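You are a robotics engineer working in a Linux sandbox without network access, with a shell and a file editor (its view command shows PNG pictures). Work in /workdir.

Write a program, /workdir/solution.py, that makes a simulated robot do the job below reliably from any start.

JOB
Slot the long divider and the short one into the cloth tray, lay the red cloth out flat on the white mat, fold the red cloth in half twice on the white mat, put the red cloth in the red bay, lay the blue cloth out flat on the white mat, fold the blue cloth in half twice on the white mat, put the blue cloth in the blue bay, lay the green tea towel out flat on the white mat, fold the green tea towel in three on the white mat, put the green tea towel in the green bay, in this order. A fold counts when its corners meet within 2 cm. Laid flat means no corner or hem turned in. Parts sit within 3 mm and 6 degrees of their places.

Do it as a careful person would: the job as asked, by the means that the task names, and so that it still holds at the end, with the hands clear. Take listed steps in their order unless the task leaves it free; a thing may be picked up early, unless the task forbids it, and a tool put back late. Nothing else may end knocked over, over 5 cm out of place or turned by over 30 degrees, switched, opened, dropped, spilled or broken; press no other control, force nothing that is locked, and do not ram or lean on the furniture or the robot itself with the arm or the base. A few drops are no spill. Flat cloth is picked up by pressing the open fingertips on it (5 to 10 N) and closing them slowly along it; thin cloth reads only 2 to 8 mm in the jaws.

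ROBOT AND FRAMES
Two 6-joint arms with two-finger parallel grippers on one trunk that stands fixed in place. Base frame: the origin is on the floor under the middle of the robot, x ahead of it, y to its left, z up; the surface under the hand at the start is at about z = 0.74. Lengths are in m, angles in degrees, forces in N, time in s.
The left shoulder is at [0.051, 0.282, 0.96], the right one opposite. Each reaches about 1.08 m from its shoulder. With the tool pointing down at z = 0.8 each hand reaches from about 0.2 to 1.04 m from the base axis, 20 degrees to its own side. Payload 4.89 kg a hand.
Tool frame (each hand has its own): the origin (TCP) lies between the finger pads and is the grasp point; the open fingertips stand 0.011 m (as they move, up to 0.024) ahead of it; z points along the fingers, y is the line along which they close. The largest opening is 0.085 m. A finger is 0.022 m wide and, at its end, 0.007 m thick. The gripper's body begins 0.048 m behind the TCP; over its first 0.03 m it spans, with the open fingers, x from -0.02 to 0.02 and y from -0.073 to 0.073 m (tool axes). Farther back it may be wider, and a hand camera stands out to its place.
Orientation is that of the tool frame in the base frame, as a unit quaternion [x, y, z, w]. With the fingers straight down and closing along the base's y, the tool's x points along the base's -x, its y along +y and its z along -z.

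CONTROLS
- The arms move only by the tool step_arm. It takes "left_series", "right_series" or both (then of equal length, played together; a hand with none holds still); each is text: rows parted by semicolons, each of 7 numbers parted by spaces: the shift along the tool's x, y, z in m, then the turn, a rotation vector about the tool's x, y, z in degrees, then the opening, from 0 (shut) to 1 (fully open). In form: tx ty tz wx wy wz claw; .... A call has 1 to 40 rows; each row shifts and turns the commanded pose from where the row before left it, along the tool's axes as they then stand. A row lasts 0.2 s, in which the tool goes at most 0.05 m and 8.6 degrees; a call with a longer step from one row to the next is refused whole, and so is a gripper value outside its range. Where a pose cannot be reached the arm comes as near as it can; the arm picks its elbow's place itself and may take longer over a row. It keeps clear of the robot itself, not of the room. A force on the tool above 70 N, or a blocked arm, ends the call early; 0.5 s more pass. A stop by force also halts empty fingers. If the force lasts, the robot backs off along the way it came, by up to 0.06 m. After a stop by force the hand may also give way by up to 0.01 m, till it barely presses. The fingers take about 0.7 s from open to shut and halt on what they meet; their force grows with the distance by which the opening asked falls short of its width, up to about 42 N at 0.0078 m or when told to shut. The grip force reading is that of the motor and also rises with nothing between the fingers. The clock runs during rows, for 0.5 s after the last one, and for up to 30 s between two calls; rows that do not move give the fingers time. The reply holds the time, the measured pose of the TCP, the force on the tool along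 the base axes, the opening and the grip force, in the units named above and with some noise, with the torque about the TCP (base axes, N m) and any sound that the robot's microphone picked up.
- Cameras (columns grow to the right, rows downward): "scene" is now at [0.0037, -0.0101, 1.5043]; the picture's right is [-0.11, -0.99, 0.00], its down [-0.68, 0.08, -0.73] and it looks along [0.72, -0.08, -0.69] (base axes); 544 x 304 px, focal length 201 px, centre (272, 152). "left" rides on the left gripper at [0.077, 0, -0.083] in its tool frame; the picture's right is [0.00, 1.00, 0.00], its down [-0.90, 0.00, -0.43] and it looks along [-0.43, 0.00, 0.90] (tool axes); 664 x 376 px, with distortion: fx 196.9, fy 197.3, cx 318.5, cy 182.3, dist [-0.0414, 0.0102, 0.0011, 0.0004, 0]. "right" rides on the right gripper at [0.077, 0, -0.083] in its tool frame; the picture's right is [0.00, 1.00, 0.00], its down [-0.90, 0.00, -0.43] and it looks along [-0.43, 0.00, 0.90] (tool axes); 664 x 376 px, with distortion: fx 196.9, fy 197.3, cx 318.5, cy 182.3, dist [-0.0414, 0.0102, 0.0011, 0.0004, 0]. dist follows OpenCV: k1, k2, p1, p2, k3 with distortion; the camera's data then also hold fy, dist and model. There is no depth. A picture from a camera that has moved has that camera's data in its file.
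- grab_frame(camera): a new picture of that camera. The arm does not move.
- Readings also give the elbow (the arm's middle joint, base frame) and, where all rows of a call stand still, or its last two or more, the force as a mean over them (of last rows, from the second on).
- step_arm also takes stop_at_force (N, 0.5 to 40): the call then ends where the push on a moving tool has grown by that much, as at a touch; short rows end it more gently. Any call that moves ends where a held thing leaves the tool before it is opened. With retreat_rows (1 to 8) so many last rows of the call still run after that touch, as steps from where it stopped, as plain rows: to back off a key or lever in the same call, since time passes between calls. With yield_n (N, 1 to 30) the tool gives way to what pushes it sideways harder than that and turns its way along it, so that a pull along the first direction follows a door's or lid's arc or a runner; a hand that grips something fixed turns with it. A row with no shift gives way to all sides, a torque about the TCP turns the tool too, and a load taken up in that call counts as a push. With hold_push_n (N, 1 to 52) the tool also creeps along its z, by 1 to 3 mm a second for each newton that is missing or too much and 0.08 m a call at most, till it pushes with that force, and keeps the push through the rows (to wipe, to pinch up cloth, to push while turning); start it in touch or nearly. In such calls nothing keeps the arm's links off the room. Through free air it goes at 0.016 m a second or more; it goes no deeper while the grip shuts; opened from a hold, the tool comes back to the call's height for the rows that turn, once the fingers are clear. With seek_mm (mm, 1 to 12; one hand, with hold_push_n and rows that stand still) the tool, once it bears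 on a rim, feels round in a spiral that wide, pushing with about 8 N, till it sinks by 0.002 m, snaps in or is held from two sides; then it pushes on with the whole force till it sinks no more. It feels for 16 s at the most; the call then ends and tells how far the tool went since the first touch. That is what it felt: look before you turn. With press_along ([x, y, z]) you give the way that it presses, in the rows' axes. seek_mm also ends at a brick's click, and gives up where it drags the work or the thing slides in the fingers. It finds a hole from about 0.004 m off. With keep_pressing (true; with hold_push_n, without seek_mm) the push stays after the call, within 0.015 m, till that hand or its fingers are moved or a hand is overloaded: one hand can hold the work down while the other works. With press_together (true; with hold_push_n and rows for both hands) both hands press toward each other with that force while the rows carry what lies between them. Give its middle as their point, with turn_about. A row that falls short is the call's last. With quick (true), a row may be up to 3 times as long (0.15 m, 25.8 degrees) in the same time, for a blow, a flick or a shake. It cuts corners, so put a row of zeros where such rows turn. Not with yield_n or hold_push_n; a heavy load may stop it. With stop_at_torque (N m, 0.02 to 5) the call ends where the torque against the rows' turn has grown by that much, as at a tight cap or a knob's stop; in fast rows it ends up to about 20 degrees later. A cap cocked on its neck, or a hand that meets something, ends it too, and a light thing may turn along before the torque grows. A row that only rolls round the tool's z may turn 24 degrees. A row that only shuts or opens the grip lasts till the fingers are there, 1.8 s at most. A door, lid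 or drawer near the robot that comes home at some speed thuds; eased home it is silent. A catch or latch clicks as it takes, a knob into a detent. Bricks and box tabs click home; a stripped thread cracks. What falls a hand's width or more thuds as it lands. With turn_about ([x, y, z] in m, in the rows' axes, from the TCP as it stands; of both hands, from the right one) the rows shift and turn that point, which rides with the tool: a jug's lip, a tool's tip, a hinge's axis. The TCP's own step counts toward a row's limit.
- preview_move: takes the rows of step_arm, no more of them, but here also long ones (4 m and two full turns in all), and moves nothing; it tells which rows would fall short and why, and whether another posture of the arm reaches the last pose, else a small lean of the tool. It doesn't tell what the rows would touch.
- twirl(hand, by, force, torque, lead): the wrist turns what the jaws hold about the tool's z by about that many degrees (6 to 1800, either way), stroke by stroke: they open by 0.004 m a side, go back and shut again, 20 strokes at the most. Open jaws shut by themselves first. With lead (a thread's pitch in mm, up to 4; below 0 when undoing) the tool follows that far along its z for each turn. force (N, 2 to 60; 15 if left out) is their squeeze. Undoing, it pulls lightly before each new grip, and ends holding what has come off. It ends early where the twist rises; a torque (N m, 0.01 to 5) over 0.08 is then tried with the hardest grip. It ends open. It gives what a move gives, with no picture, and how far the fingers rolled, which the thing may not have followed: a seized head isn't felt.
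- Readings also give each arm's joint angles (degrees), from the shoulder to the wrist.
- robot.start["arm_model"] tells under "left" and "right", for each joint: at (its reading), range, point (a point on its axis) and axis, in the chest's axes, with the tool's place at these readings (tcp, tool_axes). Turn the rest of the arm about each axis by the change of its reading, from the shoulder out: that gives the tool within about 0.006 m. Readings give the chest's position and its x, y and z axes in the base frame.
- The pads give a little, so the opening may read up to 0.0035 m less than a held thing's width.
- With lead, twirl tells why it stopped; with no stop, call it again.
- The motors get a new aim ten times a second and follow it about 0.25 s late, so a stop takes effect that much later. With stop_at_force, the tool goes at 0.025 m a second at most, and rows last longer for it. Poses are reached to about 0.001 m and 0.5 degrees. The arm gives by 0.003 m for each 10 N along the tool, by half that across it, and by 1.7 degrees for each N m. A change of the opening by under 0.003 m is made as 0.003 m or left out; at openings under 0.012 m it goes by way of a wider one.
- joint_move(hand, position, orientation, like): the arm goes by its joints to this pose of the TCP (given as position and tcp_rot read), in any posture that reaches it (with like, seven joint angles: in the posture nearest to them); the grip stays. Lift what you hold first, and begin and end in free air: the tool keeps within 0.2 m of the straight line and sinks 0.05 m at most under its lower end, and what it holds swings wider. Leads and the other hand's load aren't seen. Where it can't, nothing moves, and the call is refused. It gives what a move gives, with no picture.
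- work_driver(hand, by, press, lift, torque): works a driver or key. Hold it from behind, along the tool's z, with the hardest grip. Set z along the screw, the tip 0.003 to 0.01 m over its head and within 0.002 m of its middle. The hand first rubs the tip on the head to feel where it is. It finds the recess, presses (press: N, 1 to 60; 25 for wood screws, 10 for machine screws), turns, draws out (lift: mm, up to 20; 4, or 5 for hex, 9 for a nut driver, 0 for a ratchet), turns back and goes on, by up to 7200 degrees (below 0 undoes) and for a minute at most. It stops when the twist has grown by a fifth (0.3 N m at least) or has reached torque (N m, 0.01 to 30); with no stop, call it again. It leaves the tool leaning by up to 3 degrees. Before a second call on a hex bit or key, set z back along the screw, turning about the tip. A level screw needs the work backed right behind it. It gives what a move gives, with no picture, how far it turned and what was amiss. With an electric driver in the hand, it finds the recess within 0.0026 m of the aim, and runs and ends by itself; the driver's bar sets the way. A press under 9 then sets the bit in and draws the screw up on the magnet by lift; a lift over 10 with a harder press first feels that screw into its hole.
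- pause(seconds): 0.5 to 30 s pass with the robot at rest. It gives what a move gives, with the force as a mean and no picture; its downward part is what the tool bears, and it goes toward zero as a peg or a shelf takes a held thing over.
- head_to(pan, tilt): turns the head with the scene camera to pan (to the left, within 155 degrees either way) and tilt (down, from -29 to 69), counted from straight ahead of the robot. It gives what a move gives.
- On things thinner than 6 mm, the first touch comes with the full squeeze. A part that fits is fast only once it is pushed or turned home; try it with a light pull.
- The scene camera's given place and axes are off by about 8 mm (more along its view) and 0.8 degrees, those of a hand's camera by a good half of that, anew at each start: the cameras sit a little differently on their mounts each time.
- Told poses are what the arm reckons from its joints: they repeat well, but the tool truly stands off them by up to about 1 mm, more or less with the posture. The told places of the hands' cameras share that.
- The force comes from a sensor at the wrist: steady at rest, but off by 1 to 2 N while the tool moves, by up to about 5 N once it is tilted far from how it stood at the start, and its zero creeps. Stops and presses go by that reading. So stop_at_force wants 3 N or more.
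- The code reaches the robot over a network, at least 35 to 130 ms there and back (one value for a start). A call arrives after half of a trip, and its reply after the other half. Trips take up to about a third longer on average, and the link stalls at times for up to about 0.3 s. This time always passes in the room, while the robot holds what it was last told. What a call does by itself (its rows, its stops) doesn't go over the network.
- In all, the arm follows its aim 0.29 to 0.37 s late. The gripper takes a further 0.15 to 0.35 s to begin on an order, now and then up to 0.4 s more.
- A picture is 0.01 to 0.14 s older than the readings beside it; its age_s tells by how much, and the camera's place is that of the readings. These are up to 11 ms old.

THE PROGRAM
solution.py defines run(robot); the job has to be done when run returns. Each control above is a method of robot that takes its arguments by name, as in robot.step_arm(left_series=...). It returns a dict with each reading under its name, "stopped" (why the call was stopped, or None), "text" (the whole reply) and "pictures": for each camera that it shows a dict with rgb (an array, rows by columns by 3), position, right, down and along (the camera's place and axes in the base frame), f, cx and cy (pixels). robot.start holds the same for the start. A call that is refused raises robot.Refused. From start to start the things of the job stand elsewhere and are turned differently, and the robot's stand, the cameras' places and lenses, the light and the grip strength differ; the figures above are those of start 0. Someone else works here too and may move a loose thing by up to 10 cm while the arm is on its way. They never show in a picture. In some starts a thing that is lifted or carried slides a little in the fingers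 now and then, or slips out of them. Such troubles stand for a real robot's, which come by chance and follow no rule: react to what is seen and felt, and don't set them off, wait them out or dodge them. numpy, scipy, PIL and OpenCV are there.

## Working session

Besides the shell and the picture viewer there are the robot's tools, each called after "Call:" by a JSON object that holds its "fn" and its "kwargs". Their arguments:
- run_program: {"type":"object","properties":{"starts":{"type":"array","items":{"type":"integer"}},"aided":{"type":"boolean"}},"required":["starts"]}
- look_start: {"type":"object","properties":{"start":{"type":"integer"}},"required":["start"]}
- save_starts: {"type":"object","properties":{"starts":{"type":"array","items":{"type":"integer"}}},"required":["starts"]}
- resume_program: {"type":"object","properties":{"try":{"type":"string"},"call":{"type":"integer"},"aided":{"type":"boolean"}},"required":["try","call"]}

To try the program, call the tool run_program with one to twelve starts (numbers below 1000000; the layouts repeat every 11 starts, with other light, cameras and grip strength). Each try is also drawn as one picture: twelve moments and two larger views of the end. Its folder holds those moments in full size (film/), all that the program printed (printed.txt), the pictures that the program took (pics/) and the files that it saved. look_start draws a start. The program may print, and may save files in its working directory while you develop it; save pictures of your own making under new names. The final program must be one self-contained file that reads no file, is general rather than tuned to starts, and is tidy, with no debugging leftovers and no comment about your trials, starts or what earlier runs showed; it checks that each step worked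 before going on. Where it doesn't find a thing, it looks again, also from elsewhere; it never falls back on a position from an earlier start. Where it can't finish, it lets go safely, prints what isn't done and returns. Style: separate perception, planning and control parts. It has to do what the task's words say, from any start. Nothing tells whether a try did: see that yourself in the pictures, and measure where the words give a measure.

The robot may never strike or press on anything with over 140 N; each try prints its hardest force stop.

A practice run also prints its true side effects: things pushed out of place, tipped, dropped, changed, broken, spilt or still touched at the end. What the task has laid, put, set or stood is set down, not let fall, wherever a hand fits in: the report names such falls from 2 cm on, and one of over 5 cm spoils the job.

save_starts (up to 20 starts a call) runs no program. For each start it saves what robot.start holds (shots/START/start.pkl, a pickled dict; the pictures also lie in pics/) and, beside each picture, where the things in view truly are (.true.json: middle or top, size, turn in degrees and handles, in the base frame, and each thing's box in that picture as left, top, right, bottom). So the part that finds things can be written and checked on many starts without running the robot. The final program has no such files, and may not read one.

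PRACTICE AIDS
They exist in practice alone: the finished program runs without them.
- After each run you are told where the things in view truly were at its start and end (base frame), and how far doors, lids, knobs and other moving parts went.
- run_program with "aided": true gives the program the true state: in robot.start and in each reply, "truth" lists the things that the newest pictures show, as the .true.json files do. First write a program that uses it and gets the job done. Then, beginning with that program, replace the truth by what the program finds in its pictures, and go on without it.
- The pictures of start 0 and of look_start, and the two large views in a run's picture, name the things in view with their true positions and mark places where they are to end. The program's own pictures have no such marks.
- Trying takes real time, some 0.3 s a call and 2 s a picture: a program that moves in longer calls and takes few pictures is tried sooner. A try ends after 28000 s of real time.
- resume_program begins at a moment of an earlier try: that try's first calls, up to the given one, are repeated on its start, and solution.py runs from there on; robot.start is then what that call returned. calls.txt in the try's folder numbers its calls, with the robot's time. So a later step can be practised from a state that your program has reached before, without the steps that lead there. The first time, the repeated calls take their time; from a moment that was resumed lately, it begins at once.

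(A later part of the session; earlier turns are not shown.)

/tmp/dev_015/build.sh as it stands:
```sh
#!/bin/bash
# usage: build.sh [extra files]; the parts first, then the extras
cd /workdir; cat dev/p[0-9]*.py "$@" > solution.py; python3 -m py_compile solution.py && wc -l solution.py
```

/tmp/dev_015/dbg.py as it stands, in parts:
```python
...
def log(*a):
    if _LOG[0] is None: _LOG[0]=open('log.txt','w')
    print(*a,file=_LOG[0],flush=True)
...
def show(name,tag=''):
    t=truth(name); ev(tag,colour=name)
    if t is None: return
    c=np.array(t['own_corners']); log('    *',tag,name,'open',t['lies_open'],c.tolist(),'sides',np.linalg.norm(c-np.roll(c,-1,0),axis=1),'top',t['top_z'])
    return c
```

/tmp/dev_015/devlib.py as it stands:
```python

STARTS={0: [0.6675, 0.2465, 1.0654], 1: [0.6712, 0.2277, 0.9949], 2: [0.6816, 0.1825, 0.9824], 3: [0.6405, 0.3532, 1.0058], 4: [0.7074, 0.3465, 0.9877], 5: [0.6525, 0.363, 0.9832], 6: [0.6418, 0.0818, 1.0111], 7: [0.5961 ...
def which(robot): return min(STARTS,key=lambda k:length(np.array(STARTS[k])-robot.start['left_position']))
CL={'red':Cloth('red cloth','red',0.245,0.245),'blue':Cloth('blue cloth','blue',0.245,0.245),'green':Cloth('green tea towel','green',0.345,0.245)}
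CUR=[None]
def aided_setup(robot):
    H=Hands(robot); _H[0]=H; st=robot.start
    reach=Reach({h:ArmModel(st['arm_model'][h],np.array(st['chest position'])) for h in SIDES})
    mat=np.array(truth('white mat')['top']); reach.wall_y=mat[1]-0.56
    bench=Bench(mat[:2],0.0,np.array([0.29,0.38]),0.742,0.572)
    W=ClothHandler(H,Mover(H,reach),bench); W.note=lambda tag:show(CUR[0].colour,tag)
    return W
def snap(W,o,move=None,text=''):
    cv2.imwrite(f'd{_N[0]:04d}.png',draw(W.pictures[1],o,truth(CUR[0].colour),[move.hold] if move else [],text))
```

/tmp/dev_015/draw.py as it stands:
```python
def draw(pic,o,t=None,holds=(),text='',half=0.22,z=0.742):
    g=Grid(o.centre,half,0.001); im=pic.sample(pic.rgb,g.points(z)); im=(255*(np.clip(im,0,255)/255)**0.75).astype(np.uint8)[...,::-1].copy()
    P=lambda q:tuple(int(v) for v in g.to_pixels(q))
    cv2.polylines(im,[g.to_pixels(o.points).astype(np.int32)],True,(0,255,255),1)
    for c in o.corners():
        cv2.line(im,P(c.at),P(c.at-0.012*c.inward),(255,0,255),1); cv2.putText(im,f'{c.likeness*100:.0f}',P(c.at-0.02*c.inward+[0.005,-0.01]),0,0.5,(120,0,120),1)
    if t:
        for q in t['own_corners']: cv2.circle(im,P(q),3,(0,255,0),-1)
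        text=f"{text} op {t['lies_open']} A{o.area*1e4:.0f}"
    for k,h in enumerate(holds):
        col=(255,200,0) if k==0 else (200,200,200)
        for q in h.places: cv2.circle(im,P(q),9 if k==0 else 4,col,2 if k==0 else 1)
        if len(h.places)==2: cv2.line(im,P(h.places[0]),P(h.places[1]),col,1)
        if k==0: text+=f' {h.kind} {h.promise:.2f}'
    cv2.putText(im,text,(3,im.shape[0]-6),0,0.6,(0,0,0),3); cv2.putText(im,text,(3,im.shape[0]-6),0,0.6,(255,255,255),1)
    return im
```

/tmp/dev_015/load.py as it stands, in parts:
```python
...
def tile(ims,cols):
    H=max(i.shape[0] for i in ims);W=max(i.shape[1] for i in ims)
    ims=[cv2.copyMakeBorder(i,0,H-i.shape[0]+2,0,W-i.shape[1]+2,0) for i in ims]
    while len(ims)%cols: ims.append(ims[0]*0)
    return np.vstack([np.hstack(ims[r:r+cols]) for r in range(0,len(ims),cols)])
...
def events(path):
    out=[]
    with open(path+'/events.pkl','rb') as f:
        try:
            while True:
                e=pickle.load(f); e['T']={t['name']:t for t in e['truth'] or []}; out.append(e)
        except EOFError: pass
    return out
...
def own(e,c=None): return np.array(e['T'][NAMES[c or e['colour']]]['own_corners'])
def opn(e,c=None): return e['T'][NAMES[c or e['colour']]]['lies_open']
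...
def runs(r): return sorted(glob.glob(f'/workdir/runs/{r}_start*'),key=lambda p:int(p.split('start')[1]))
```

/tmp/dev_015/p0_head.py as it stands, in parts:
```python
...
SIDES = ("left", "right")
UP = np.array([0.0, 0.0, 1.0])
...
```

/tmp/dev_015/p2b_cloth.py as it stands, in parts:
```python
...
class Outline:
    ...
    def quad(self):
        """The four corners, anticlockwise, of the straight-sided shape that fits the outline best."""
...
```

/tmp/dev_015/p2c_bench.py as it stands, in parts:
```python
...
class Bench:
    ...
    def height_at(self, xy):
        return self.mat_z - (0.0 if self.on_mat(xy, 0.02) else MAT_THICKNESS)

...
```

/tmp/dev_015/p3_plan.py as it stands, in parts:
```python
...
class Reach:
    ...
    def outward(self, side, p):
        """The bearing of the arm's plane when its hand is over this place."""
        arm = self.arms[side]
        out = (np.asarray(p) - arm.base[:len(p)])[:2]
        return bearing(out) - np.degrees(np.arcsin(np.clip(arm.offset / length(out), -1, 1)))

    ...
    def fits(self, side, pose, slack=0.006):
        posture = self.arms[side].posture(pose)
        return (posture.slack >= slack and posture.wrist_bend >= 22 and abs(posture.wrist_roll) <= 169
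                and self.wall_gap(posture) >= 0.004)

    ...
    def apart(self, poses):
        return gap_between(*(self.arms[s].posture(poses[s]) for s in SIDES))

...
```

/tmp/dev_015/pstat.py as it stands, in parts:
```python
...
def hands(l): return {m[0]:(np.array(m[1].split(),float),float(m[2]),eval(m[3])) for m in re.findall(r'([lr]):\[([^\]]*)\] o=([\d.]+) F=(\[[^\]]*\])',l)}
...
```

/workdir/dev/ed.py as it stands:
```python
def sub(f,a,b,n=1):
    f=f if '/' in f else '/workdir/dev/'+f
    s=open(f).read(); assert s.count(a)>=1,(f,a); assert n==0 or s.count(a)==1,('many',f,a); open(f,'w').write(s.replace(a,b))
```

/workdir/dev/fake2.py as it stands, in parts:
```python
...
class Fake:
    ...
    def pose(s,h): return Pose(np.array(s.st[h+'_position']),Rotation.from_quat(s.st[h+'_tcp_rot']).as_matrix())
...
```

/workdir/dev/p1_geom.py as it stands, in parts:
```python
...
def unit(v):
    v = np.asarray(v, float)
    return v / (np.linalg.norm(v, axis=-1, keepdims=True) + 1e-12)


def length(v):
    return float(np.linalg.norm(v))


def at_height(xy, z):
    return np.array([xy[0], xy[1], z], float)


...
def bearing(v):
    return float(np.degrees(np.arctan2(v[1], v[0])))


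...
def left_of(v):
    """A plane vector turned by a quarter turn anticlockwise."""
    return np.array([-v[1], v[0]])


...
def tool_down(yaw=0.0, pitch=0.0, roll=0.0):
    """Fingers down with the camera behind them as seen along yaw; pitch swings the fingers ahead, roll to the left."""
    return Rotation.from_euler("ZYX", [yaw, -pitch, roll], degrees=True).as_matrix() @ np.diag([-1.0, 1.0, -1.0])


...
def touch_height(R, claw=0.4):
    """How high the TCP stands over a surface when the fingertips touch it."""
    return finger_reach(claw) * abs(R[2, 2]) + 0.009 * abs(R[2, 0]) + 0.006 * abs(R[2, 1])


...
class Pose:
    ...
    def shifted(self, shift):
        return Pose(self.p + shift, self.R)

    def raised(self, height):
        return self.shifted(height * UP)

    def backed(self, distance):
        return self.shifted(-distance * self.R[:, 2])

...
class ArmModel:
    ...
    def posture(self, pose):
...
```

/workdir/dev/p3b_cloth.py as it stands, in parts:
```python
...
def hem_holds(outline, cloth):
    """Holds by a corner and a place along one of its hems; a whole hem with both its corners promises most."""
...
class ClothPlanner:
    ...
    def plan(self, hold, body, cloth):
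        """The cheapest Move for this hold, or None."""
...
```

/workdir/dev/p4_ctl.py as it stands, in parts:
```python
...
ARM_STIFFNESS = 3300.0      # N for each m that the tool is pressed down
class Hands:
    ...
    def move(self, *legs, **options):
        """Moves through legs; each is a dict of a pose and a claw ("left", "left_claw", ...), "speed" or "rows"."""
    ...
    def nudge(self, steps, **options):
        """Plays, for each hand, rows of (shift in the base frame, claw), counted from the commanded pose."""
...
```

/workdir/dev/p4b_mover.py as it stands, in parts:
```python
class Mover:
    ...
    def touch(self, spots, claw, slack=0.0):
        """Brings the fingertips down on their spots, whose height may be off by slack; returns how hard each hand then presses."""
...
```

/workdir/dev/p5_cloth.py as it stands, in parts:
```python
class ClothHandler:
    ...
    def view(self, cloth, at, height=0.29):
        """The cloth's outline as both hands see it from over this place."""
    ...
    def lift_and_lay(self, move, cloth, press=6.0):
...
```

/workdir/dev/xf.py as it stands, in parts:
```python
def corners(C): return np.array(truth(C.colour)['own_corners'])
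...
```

View /tmp/a.png

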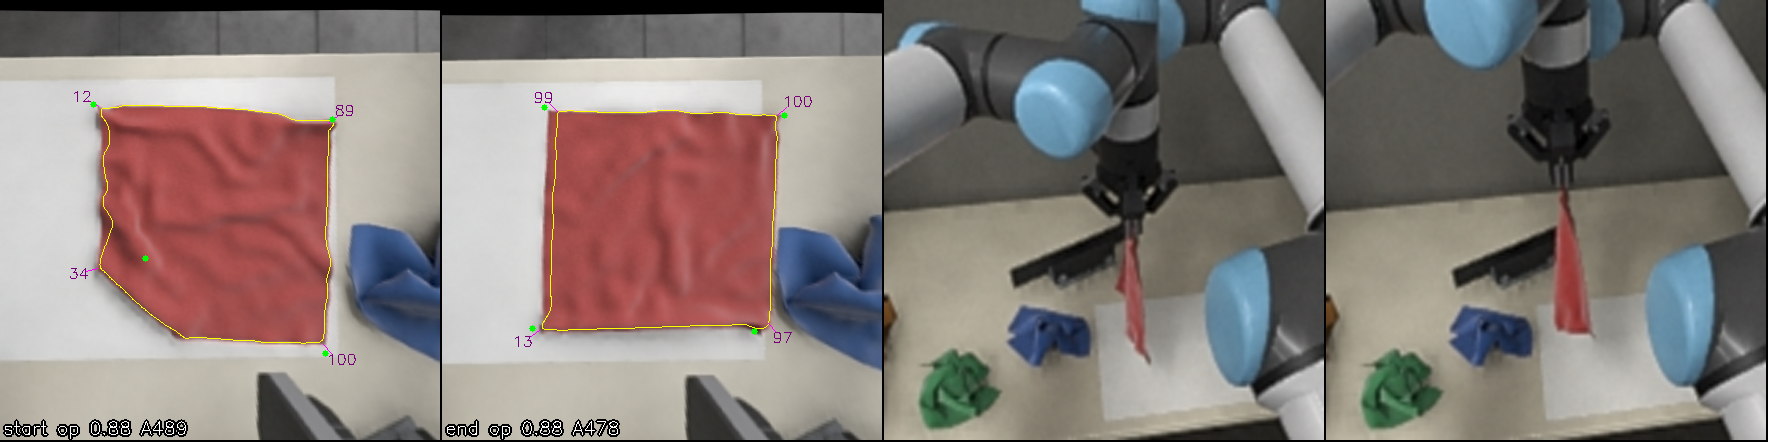

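```bash
cd /workdir; cat >> dev/devlib.py <<'E'
def resumed(robot,src):
    import glob
    W=aided_setup(robot)
    for s in SIDES: W.hands.mount[s]=Pose(*pickle.load(open(sorted(glob.glob(f'/workdir/runs/{src}/g*_{s}.pkl'))[-1],'rb'))['mount'])
    return W
E
cat >> dev/xf.py <<'E'
def flat_tool(W,side,place,d,claw=0.0,lean=0):
    """fingertips on a place, their long edge across the direction d"""
    best=None
    for flip,pitch,skew in itertools.product((90,-90),(0,10,-10,20,-20,30,-30),(0,20,-20,45,-45,90)):
        R=tool_down(bearing(d)+flip+skew,pitch); pose=Pose(at_height(place,W.bench.height_at(place)+touch_height(R,claw)),R)
        if W.reach.fits(side,pose) and W.reach.fits(side,pose.backed(0.05)):
            c=(pitch/15)**2+(skew/40)**2+(W.reach.arms[side].posture(pose).wrist_roll/300)**2
            yield c,pose
def pin_wipe(W,C,pin,a,b,press=2.0,claw=0.0):
    H=W.hands; opts=[]
    for sp,sw in itertools.permutations(SIDES):
        A=sorted(flat_tool(W,sp,pin,b-a),key=lambda o:o[0])[:20]; B=sorted(flat_tool(W,sw,a,b-a,claw),key=lambda o:o[0])[:20]
        opts+=[(0.3*c1+c2,{sp:p1,sw:p2},sp,sw) for c1,p1 in A for c2,p2 in B if W.reach.fits(sw,p2.shifted(at_height(b-a,0))) and W.reach.apart({sp:p1,sw:p2})>0.025]
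    _,spots,sp,sw=min(opts,key=lambda o:o[0]); push=W.mover.touch(spots,claw); n=int(length(b-a)/0.008)
    H.nudge({sp:[((push[sp]-8)/ARM_STIFFNESS*UP,claw)]+[(0*UP,claw)]*(n+2), sw:[((push[sw]-press)/ARM_STIFFNESS*UP,claw),(0*UP,claw)]+[(at_height((b-a)/n,0),claw)]*n+[(0*UP,claw)]})
    H.move({s:H.pose(s).raised(0.05) for s in spots}); show(C.colour,'wiped')
E
cat > dev/x12.py <<'E'
def run(robot):
  try:
    W=resumed(robot,'013_start2'); H=W.hands; C=CUR[0]=CL['red']; c=corners(C)[:,:2]; show('red','start'); work=W.bench.mat+[0,0.06]
    o=W.view(C,work); snap(W,o,None,'start')
    h=min((h for h in hem_holds(o,C) if h.kind=='hem'),key=lambda h:h.outward[0]); h.claw,h.slide=0.45,-0.015; h.outward=-h.outward
    m=W.planner.plan(h,o.centre,C); log('spin',m.fall[0][2]); W.lift_and_lay(m,C,5)
    o=W.view(C,work); snap(W,o,None,'flip'); 
    for _ in range(2):
      q=o.quad(); c=corners(C)[:,:2]; miss=[np.linalg.norm(c-p,axis=1).min() for p in q]; k=int(np.argmax(miss)); log(miss); u=unit(q[k]-q.mean(0))
      pin_wipe(W,C,q.mean(0)-0.09*u,q[k]-0.11*u,q[k]+0.01*u)
      o=W.view(C,work); snap(W,o,None,'wiped')
  except Exception: log(traceback.format_exc())
  log('real',time.time()-_T0)
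E
dev/build.sh dev/dbg.py dev/draw.py dev/devlib.py dev/xf.py dev/x12.py
cat > dev/res.sh <<'E'
#!/bin/bash
# shows the newest run's log and tiles its drawn pictures
cd /workdir; r=$(ls -d runs/* | sort | tail -1); echo $r; grep -v "^\[" $r/log.txt | cut -c1-${1:-230}; grep "^\[" $r/log.txt | grep -i "stopped\|out of\|short" | cut -c1-260 | head
python3 - $r <<'P'
exec(open('/workdir/dev/load.py').read())
ims=[cv2.imread(f) for f in sorted(glob.glob(sys.argv[1]+'/d*.png'))]
cv2.imwrite('/tmp/a.png',tile(ims,min(4,len(ims))))
P
E
chmod +x dev/res.sh
```

```text
2042 solution.py
```

Call:
{"fn": "resume_program", "kwargs": {"try": "013_start2", "call": 74, "aided": true}}

```text
start 2: the program ran to its end; ended at 235 s after 26 calls; force stops 0; side effects: none; picture: runs/018_start2/film.png
truly, at the start (base frame, m): long divider middle [1.031, 0.042, 0.771], turned -63.0 degrees; short divider middle [0.992, 0.022, 0.771], turned -63.0 degrees; red cloth middle [0.696, 0.089, 0.758], its own corners [[0.679, 0.156, 0.741], [0.662, 0.058, 0.741], [0.71, -0.012, 0.743], [0.782, 0.037, 0.743]], 29% lying open; white mat top [0.74, -0.18, 0.742], turned -90.0 degrees; red bay top [0.692, -0.47, 0.744], turned -90.0 degrees; blue cloth middle [0.811, 0.104, 0.759], its own corners [[0.837, 0.093, 0.741], [0.747, 0.033, 0.741], [0.911, 0.165, 0.741], [0.812, 0.191, 0.741]], 33% lying open; blue bay top [0.692, -0.63, 0.744], turned -90.0 degrees; green tea towel middle [0.708, 0.274, 0.757], its own corners [[0.766, 0.348, 0.751], [0.744, 0.271, 0.741], [0.687, 0.19, 0.745], [0.659, 0.314, 0.741]], 21% lying open; green bay top [0.851, -0.55, 0.744], turned -90.0 degrees; red tape gun middle [0.764, 0.454, 0.769], turned 10.0 degrees; divider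 stand middle [1.011, 0.032, 0.751], turned -63.0 degrees; cloth tray middle [0.77, -0.55, 0.757], turned -90.0 degrees
truly, at the end (base frame, m): long divider middle [1.031, 0.042, 0.771], turned -63.0 degrees; short divider middle [0.992, 0.022, 0.771], turned -63.0 degrees; red cloth middle [0.882, 0.017, 0.752], its own corners [[0.766, 0.045, 0.746], [0.914, 0.122, 0.763], [0.933, -0.099, 0.759], [0.781, -0.048, 0.747]], 48% lying open; white mat top [0.74, -0.18, 0.742], turned -90.0 degrees; red bay top [0.692, -0.47, 0.744], turned -90.0 degrees; blue cloth middle [0.827, 0.123, 0.758], its own corners [[0.852, 0.116, 0.741], [0.832, 0.046, 0.741], [0.891, 0.223, 0.741], [0.799, 0.202, 0.741]], 32% lying open; blue bay top [0.692, -0.63, 0.744], turned -90.0 degrees; green tea towel middle [0.708, 0.274, 0.757], its own corners [[0.766, 0.348, 0.751], [0.744, 0.271, 0.741], [0.687, 0.19, 0.745], [0.659, 0.314, 0.741]], 21% lying open; green bay top [0.851, -0.55, 0.744], turned -90.0 degrees; divider stand middle [1.011, 0.032, 0.751], turned -63.0 degrees; cloth tray middle [0.77, -0.55, 0.757], turned -90.0 degrees
```

```bash
cd /workdir; dev/res.sh
```

```text
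runs/018_start2
    * start red open 0.88 [[0.872, -0.004, 0.743], [0.638, 0.003, 0.743], [0.623, -0.236, 0.749], [0.777, -0.184, 0.746]] sides [0.234 0.24  0.163 0.204] top 0.758
spin 4.716776299530778
    * lifted red open 0.14 [[0.649, 0.021, 0.797], [0.642, 0.0, 0.991], [0.639, -0.238, 0.999], [0.636, -0.212, 0.785]] sides [0.195 0.238 0.216 0.234] top 1.01
    * laid red open 0.82 [[0.644, 0.028, 0.749], [0.832, 0.001, 0.751], [0.83, -0.236, 0.759], [0.624, -0.216, 0.748]] sides [0.19  0.237 0.207 0.245] top 0.77
    * wiped red open 0.67 [[0.709, 0.065, 0.747], [0.862, 0.062, 0.755], [0.878, -0.168, 0.761], [0.679, -0.118, 0.749]] sides [0.153 0.231 0.206 0.185] top 0.764
    * wiped red open 0.48 [[0.766, 0.045, 0.746], [0.914, 0.122, 0.763], [0.932, -0.099, 0.759], [0.781, -0.048, 0.747]] sides [0.168 0.222 0.16  0.094] top 0.783
real 101.80450439453125
```

View /tmp/a.png

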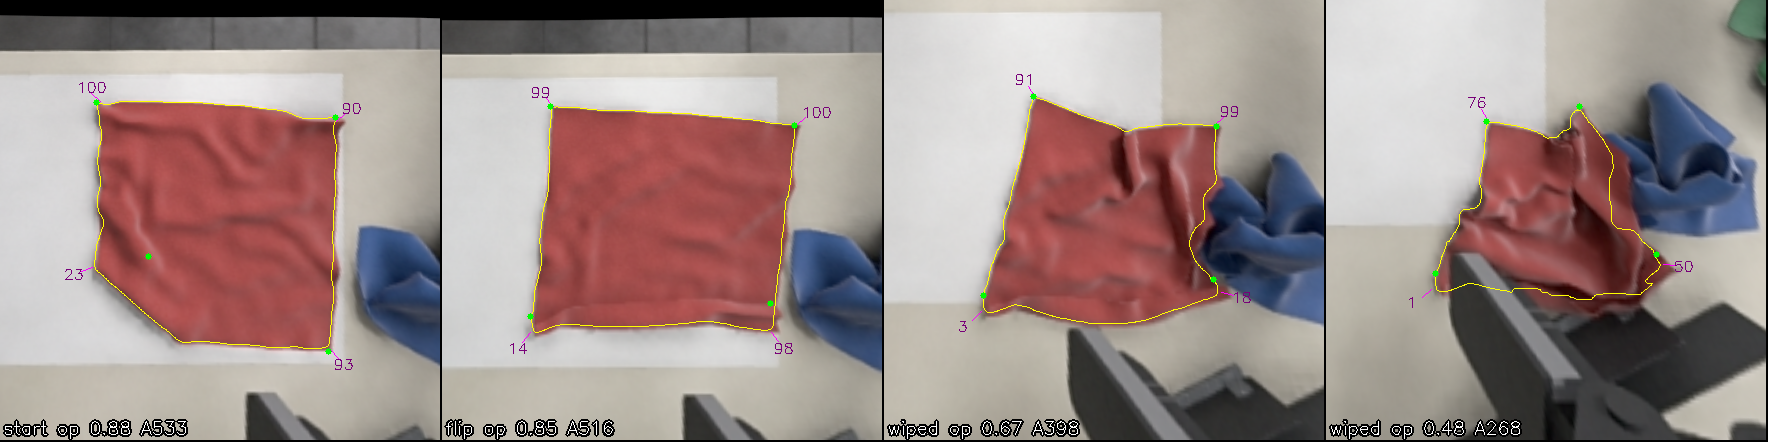

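```bash
cd /workdir; grep "^\[" runs/018_start2/log.txt | sed -n 12,26p | cut -c1-170
```

```text
[12] grab_frame right 1s t=205.0  
[np.float64(0.0044463027851900806), np.float64(0.009020594021698719), np.float64(0.02201593205986569), np.float64(0.0040872513172166116)]
[13] step_arm  3s t=209.0 l:[ 0.766 -0.073  0.778] o=0.0 F=[0.7, -0.6, 0.4] r:[ 0.674 -0.167  0.778] o=0.0 F=[-0.4, -0.6, -0.1]  GAP 0.026 (18, 17)
[14] step_arm  5s t=211.5 l:[ 0.766 -0.073  0.766] o=0.0 F=[1.2, 0.0, 2.3] r:[ 0.675 -0.168  0.767] o=0.0 F=[-0.1, -0.4, 2.2]  GAP 0.026 (18, 17)
[15] step_arm  11s t=215.6 l:[0.849 0.011 0.766] o=0.0 F=[-3.8, -4.9, 3.5] r:[ 0.675 -0.167  0.767] o=0.0 F=[2.7, 2.3, 6.3]  
[16] step_arm  3s t=216.8 l:[0.85  0.013 0.815] o=0.0 F=[0.3, -0.1, 0.0] r:[ 0.674 -0.168  0.814] o=0.0 F=[-0.3, -0.7, 0.3]  
[17] step_arm  2s t=219.1 l:[0.74  0.015 1.032] o=0.0852 F=[0.5, -0.2, -0.6] r:[ 0.739 -0.254  1.033] o=0.0852 F=[0.1, -0.8, 0.0]  
[18] grab_frame left 1s t=219.1  
[19] grab_frame right 1s t=219.1  
[np.float64(0.012841351150976829), np.float64(0.013026033764526093), np.float64(0.04960212983442614), np.float64(0.005376944678518088)]
[20] step_arm  4s t=224.2 l:[ 0.826 -0.024  0.779] o=0.0 F=[0.2, 0.1, 0.3] r:[ 0.734 -0.103  0.778] o=0.0 F=[0.2, -0.5, 0.9]  GAP 0.031 (18, 18)
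[21] step_arm  3s t=225.9 l:[ 0.826 -0.024  0.768] o=0.0 F=[0.3, -0.2, 1.5] r:[ 0.733 -0.102  0.767] o=0.0 F=[-0.3, -1.0, 2.9]  GAP 0.030 (18, 18)
[22] step_arm  15s t=229.9 l:[0.918 0.054 0.767] o=0.0 F=[-0.2, -0.3, 0.1] r:[ 0.733 -0.102  0.766] o=0.0 F=[-0.3, -0.5, 4.5]  
[23] step_arm  4s t=231.2 l:[0.918 0.054 0.818] o=0.0 F=[-0.3, -0.1, -0.4] r:[ 0.732 -0.102  0.814] o=0.0 F=[-0.2, -0.1, 0.2]  
[24] step_arm  4s t=234.7 l:[0.74  0.016 1.032] o=0.0847 F=[0.4, -0.5, 0.4] r:[ 0.74  -0.255  1.033] o=0.0852 F=[0.3, -0.6, 0.5]  
```

```bash
cd /workdir; python3 - <<'E'
exec(open('/workdir/dev/ed.py').read())
sub('x12.py',"for _ in range(2):","for press in (-3,-3,-1.5,-1.5):")
sub('x12.py',"q[k]+0.01*u)","q[k]+0.01*u,press)")
E
dev/build.sh dev/dbg.py dev/draw.py dev/devlib.py dev/xf.py dev/x12.py
```

```text
2042 solution.py
```

Call:
{"fn": "resume_program", "kwargs": {"try": "013_start2", "call": 74, "aided": true}}

```text
start 2: the program ran to its end; ended at 260 s after 41 calls; force stops 0; side effects: none; picture: runs/019_start2/film.png
truly, at the start (base frame, m): long divider middle [1.031, 0.042, 0.771], turned -63.0 degrees; short divider middle [0.992, 0.022, 0.771], turned -63.0 degrees; red cloth middle [0.696, 0.089, 0.758], its own corners [[0.679, 0.156, 0.741], [0.662, 0.058, 0.741], [0.71, -0.012, 0.743], [0.782, 0.037, 0.743]], 29% lying open; white mat top [0.74, -0.18, 0.742], turned -90.0 degrees; red bay top [0.692, -0.47, 0.744], turned -90.0 degrees; blue cloth middle [0.811, 0.104, 0.759], its own corners [[0.837, 0.093, 0.741], [0.747, 0.033, 0.741], [0.911, 0.165, 0.741], [0.812, 0.191, 0.741]], 33% lying open; blue bay top [0.692, -0.63, 0.744], turned -90.0 degrees; green tea towel middle [0.708, 0.274, 0.757], its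 own corners [[0.766, 0.348, 0.751], [0.744, 0.271, 0.741], [0.687, 0.19, 0.745], [0.659, 0.314, 0.741]], 21% lying open; green bay top [0.851, -0.55, 0.744], turned -90.0 degrees; red tape gun middle [0.764, 0.454, 0.769], turned 10.0 degrees; divider stand middle [1.011, 0.032, 0.751], turned -63.0 degrees; cloth tray middle [0.77, -0.55, 0.757], turned -90.0 degrees
truly, at the end (base frame, m): long divider middle [1.031, 0.042, 0.771], turned -63.0 degrees; short divider middle [0.992, 0.022, 0.771], turned -63.0 degrees; red cloth middle [0.772, -0.141, 0.745], its own corners [[0.657, -0.011, 0.75], [0.884, -0.031, 0.754], [0.885, -0.273, 0.753], [0.653, -0.253, 0.748]], 92% lying open; white mat top [0.74, -0.18, 0.742], turned -90.0 degrees; red bay top [0.692, -0.47, 0.744], turned -90.0 degrees; blue cloth middle [0.811, 0.103, 0.758], its own corners [[0.837, 0.092, 0.741], [0.749, 0.027, 0.741], [0.911, 0.165, 0.741], [0.812, 0.191, 0.741]], 34% lying open; blue bay top [0.692, -0.63, 0.744], turned -90.0 degrees; green tea towel middle [0.708, 0.274, 0.757], its own corners [[0.766, 0.348, 0.751], [0.744, 0.271, 0.741], [0.687, 0.19, 0.745], [0.659, 0.314, 0.741]], 21% lying open; green bay top [0.851, -0.55, 0.744], turned -90.0 degrees; divider stand middle [1.011, 0.032, 0.751], turned -63.0 degrees; cloth tray middle [0.77, -0.55, 0.757], turned -90.0 degrees
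```

```bash
cd /workdir; dev/res.sh; grep -B2 wiped runs/019_start2/log.txt | grep "^\[" | sed -n 1~2p | cut -c1-150
```

```text
runs/019_start2
    * start red open 0.88 [[0.872, -0.004, 0.743], [0.638, 0.003, 0.743], [0.623, -0.236, 0.749], [0.777, -0.184, 0.746]] sides [0.234 0.24  0.163 0.204] top 0.758
spin 4.754468560421941
    * lifted red open 0.13 [[0.636, 0.014, 0.795], [0.642, 0.0, 0.995], [0.641, -0.233, 1.001], [0.638, -0.219, 0.793]] sides [0.201 0.233 0.208 0.233] top 1.01
    * laid red open 0.79 [[0.643, 0.018, 0.749], [0.833, -0.001, 0.755], [0.832, -0.231, 0.761], [0.643, -0.228, 0.748]] sides [0.191 0.23  0.189 0.246] top 0.771
    * wiped red open 0.84 [[0.652, 0.021, 0.749], [0.836, 0.019, 0.746], [0.828, -0.223, 0.763], [0.644, -0.224, 0.753]] sides [0.184 0.243 0.184 0.245] top 0.772
    * wiped red open 0.94 [[0.654, 0.02, 0.748], [0.888, 0.008, 0.754], [0.884, -0.235, 0.756], [0.654, -0.226, 0.75]] sides [0.234 0.243 0.23  0.246] top 0.756
    * wiped red open 0.93 [[0.643, -0.001, 0.748], [0.876, -0.004, 0.754], [0.861, -0.247, 0.755], [0.63, -0.242, 0.748]] sides [0.233 0.243 0.231 0.241] top 0.755
    * wiped red open 0.92 [[0.657, -0.011, 0.75], [0.884, -0.031, 0.754], [0.885, -0.273, 0.753], [0.653, -0.253, 0.748]] sides [0.228 0.242 0.233 0.242] top 0.756
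real 131.34279203414917
[16] step_arm  10s t=215.8 l:[0.848 0.014 0.768] o=0.0 F=[0.1, -0.4, 0.1] r:[ 0.685 -0.174  0.767] o=0.0 F=[-1.1, -1.0, 6.4]  
[23] step_arm  9s t=228.8 l:[ 0.691 -0.037  0.768] o=0.0 F=[0.3, -0.4, 5.0] r:[ 0.87  -0.232  0.768] o=0.0 F=[-0.4, -0.4, 1.2]  
[30] step_arm  9s t=242.5 l:[ 0.837 -0.044  0.768] o=0.0 F=[-0.4, -0.2, 4.8] r:[ 0.646 -0.222  0.768] o=0.0 F=[0.5, 0.5, 0.5]  
[37] step_arm  9s t=256.2 l:[ 0.696 -0.054  0.768] o=0.0 F=[0.7, -0.8, 4.0] r:[ 0.876 -0.25   0.767] o=0.0 F=[-1.2, 0.4, 2.4]  
```

View /tmp/a.png

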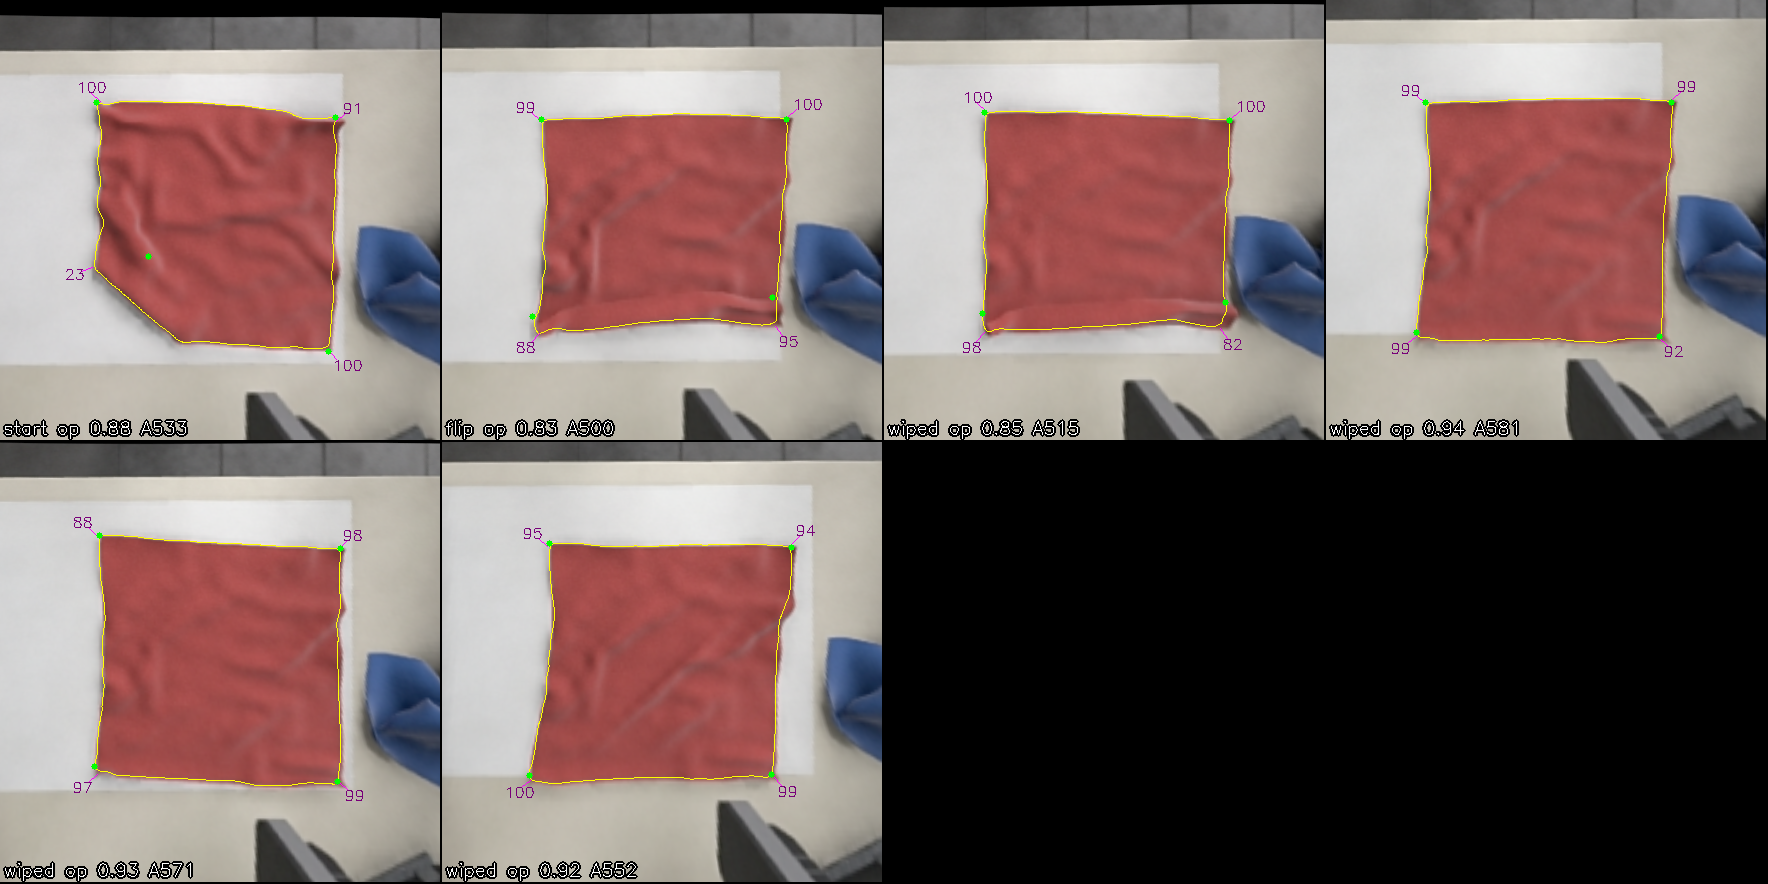

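```bash
cd /workdir; ls -d runs/01[2-4]_start* | tr '\n' ' '; for r in runs/014*; do echo; echo $r; grep -v "^\[" $r/log.txt | cut -c1-200; done; python3 - <<'E'
exec(open('/workdir/dev/load.py').read())
r=runs('014')[0]
ims=[cv2.imread(f) for f in sorted(glob.glob(r+'/d*.png'))]
G=sorted(glob.glob(r+'/g*.png')); print([g[-15:] for g in G])
ims+=[cv2.imread(f)[:,112:552] for f in G[-5:-2]]
cv2.imwrite('/tmp/a.png',tile(ims,3))
E
```

```text
runs/012_start0 runs/012_start1 runs/012_start10 runs/012_start2 runs/012_start3 runs/012_start4 runs/012_start5 runs/012_start6 runs/012_start7 runs/012_start8 runs/012_start9 runs/013_start0 runs/013_start10 runs/013_start15 runs/013_start16 runs/013_start19 runs/013_start2 runs/013_start3 runs/013_start4 runs/013_start5 runs/013_start7 runs/013_start8 runs/013_start9 runs/014_start8 
runs/014_start8
    * start red open 0.98 [[0.633, 0.1, 0.743], [0.629, -0.139, 0.747], [0.865, -0.145, 0.751], [0.862, 0.101, 0.743]] sides [0.239 0.236 0.246 0.229] top 0.753
    * ironed red open 0.98 [[0.624, 0.099, 0.743], [0.626, -0.14, 0.747], [0.865, -0.145, 0.751], [0.862, 0.102, 0.743]] sides [0.239 0.239 0.247 0.238] top 0.752
    * hang red open 0.08 [[0.738, 0.101, 0.758], [0.742, -0.141, 0.758], [0.753, -0.147, 0.758], [0.739, 0.098, 0.761]] sides [0.242 0.013 0.245 0.004] top 0.879
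      rel [[-5, 123, -1], [-1, -119, -1], [10, -125, -1], [-4, 120, 2]] max 248
    * laid red open 0.51 [[0.798, 0.102, 0.752], [0.802, -0.139, 0.747], [0.801, -0.145, 0.755], [0.801, 0.101, 0.753]] sides [0.241 0.01  0.246 0.003] top 0.757
      rel [[-3, 122, 0], [1, -119, -5], [0, -125, 3], [0, 121, 1]] max 247
    * released red open 0.52 [[0.798, 0.101, 0.752], [0.803, -0.139, 0.747], [0.802, -0.145, 0.755], [0.802, 0.101, 0.752]] sides [0.24  0.01  0.246 0.004] top 0.756
      rel [[-3, 122, 0], [2, -119, -5], [1, -124, 3], [1, 122, 0]] max 246
    * hang red open 0.07 [[0.796, -0.011, 0.754], [0.798, -0.03, 0.755], [0.807, -0.041, 0.76], [0.796, -0.009, 0.756]] sides [0.019 0.015 0.034 0.003] top 0.879
      rel [[-3, 12, -2], [-1, -7, -1], [8, -18, 4], [-3, 14, 0]] max 34
    * laid red open 0.27 [[0.801, 0.041, 0.759], [0.8, 0.041, 0.75], [0.813, 0.029, 0.744], [0.797, 0.041, 0.757]] sides [0.009 0.019 0.024 0.004] top 0.763
      rel [[-2, 3, 6], [-3, 3, -3], [10, -9, -9], [-6, 3, 4]] max 20
    * released red open 0.28 [[0.801, 0.042, 0.758], [0.8, 0.042, 0.749], [0.813, 0.029, 0.744], [0.797, 0.041, 0.757]] sides [0.009 0.019 0.024 0.004] top 0.763
      rel [[-2, 4, 6], [-3, 4, -3], [10, -9, -8], [-6, 3, 5]] max 20
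real 395.6968774795532
['/g0006_left.png', 'g0007_right.png', 'g0011_right.png', '/g0012_left.png', 'g0014_right.png', '/g0015_left.png', 'g0017_right.png', '/g0018_left.png', '/g0021_left.png', 'g0022_right.png', 'g0027_right.png', 'g0029_right.png', 'g0031_right.png', '/g0034_left.png', 'g0035_right.png']
```

View /tmp/a.png

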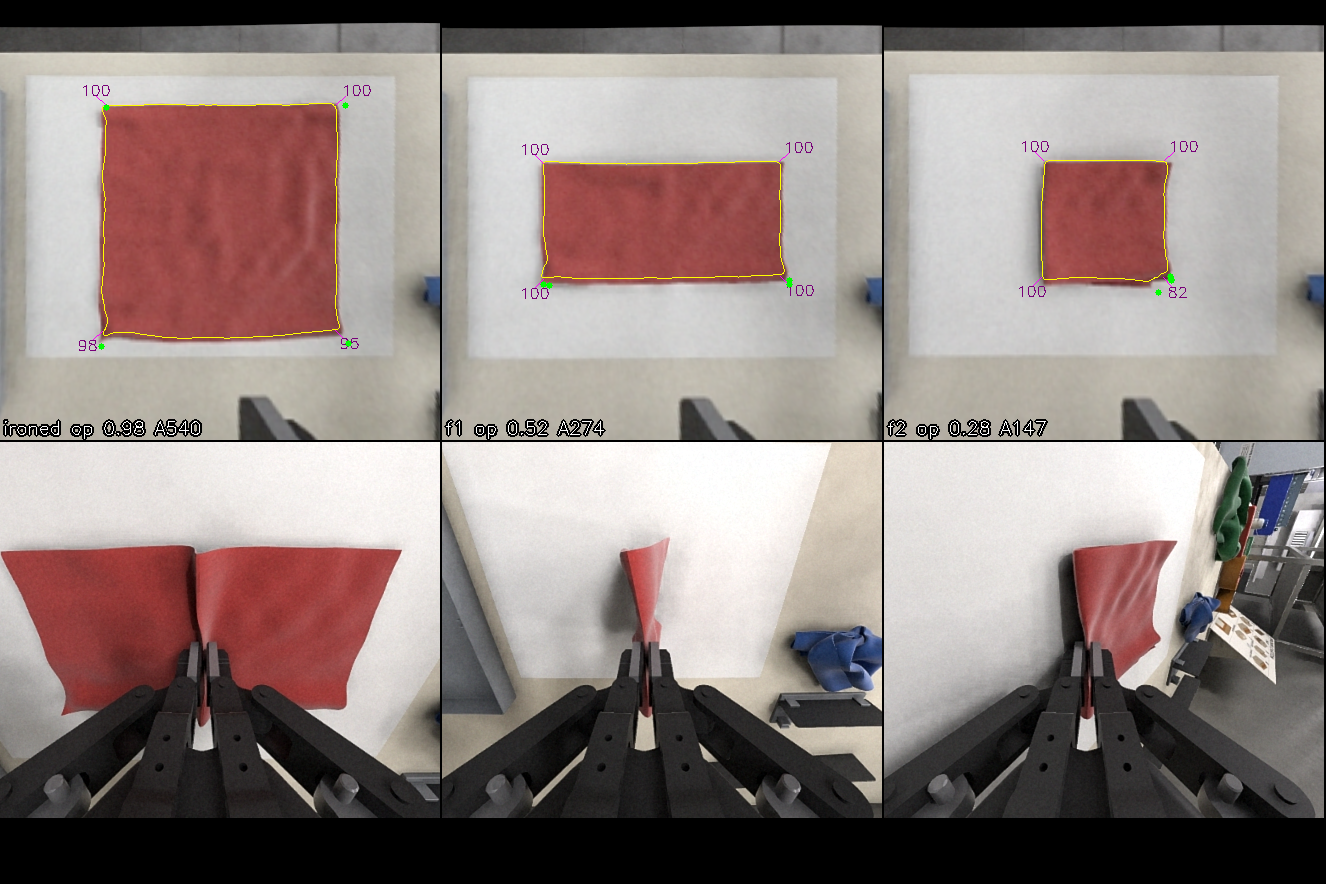

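```bash
cd /workdir; cat > /tmp/v7.py <<'E'
exec(open('/workdir/dev/load.py').read())
for r in runs('013'):
    E=events(r)
    for i,e in enumerate(E):
        if e['ev']=='fold':
            j=max(k for k in range(i) if E[k]['ev'] in('view','wiped')); a=own(E[j],'red'); b=own(e,'red'); u=e['u']
            f=lambda a:(np.array(a)*1000).round().astype(int).tolist()
            print(r[-2:],e['n'],e['var'],'dst moved along',f((b-a)[e['dst'],:2]@u),'src-dst',f((b[e['src']]-b[e['dst']])[:,:2]@u),'side',f((b[e['src']]-b[e['dst']])[:,:2]@left_of(u)))
E=events('runs/013_start15')
for e in E:
    if e['ev']=='view' and opn(e)>0.9: c=own(e); print(e['n'],opn(e),c.tolist(),np.linalg.norm(c-np.roll(c,-1,0),axis=1))
for r in runs('013'):
  for e in events(r):
    if e['ev']=='view' and e['colour']=='green' and opn(e)>0.9: c=own(e); print(r[-2:],e['n'],opn(e),np.linalg.norm(c-np.roll(c,-1,0),axis=1))
E
python3 /tmp/v7.py
```

```text
t4 79 {'pinch': 'E', 'press': 5.0, 'release': 'high'} dst moved along [3, -5] src-dst [-27, -18] side [-1, -2]
t4 145 {'pinch': 'B', 'press': 2.5, 'release': 'plain'} dst moved along [1, 8] src-dst [-12, -11] side [-3, 3]
t5 89 {'pinch': 'C', 'press': 2.5, 'release': 'high'} dst moved along [-16, -5] src-dst [-5, -5] side [21, 16]
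t5 154 {'pinch': 'E', 'press': 5.0, 'release': 'plain'} dst moved along [-19, 3] src-dst [-4, -7] side [-7, 0]
t5 288 {'pinch': 'E', 'press': 5.0, 'release': 'plain'} dst moved along [-13, -6] src-dst [-23, 15] side [2, 5]
t8 79 {'pinch': 'B', 'press': 5.0, 'release': 'roll'} dst moved along [3, 6] src-dst [-17, -23] side [3, 0]
t8 152 {'pinch': 'E', 'press': 2.5, 'release': 'plain'} dst moved along [-7, -11] src-dst [-23, -5] side [-5, 6]
t8 246 {'pinch': 'E', 'press': 2.5, 'release': 'high'} dst moved along [-7, -7] src-dst [-55, -13] side [-5, 7]
t9 116 {'pinch': 'D', 'press': 5.0, 'release': 'high'} dst moved along [1, -3] src-dst [-3, 7] side [1, 8]
57 0.94 [[0.92, 0.089, 0.741], [0.914, -0.141, 0.755], [0.58, -0.146, 0.741], [0.601, 0.079, 0.751]] [0.231 0.334 0.226 0.319]
t7 96 0.92 [0.213 0.318 0.206 0.305]
t7 103 0.91 [0.206 0.316 0.208 0.297]
15 57 0.94 [0.231 0.334 0.226 0.319]
19 102 0.93 [0.178 0.327 0.21  0.301]
19 109 0.93 [0.184 0.324 0.214 0.302]
```

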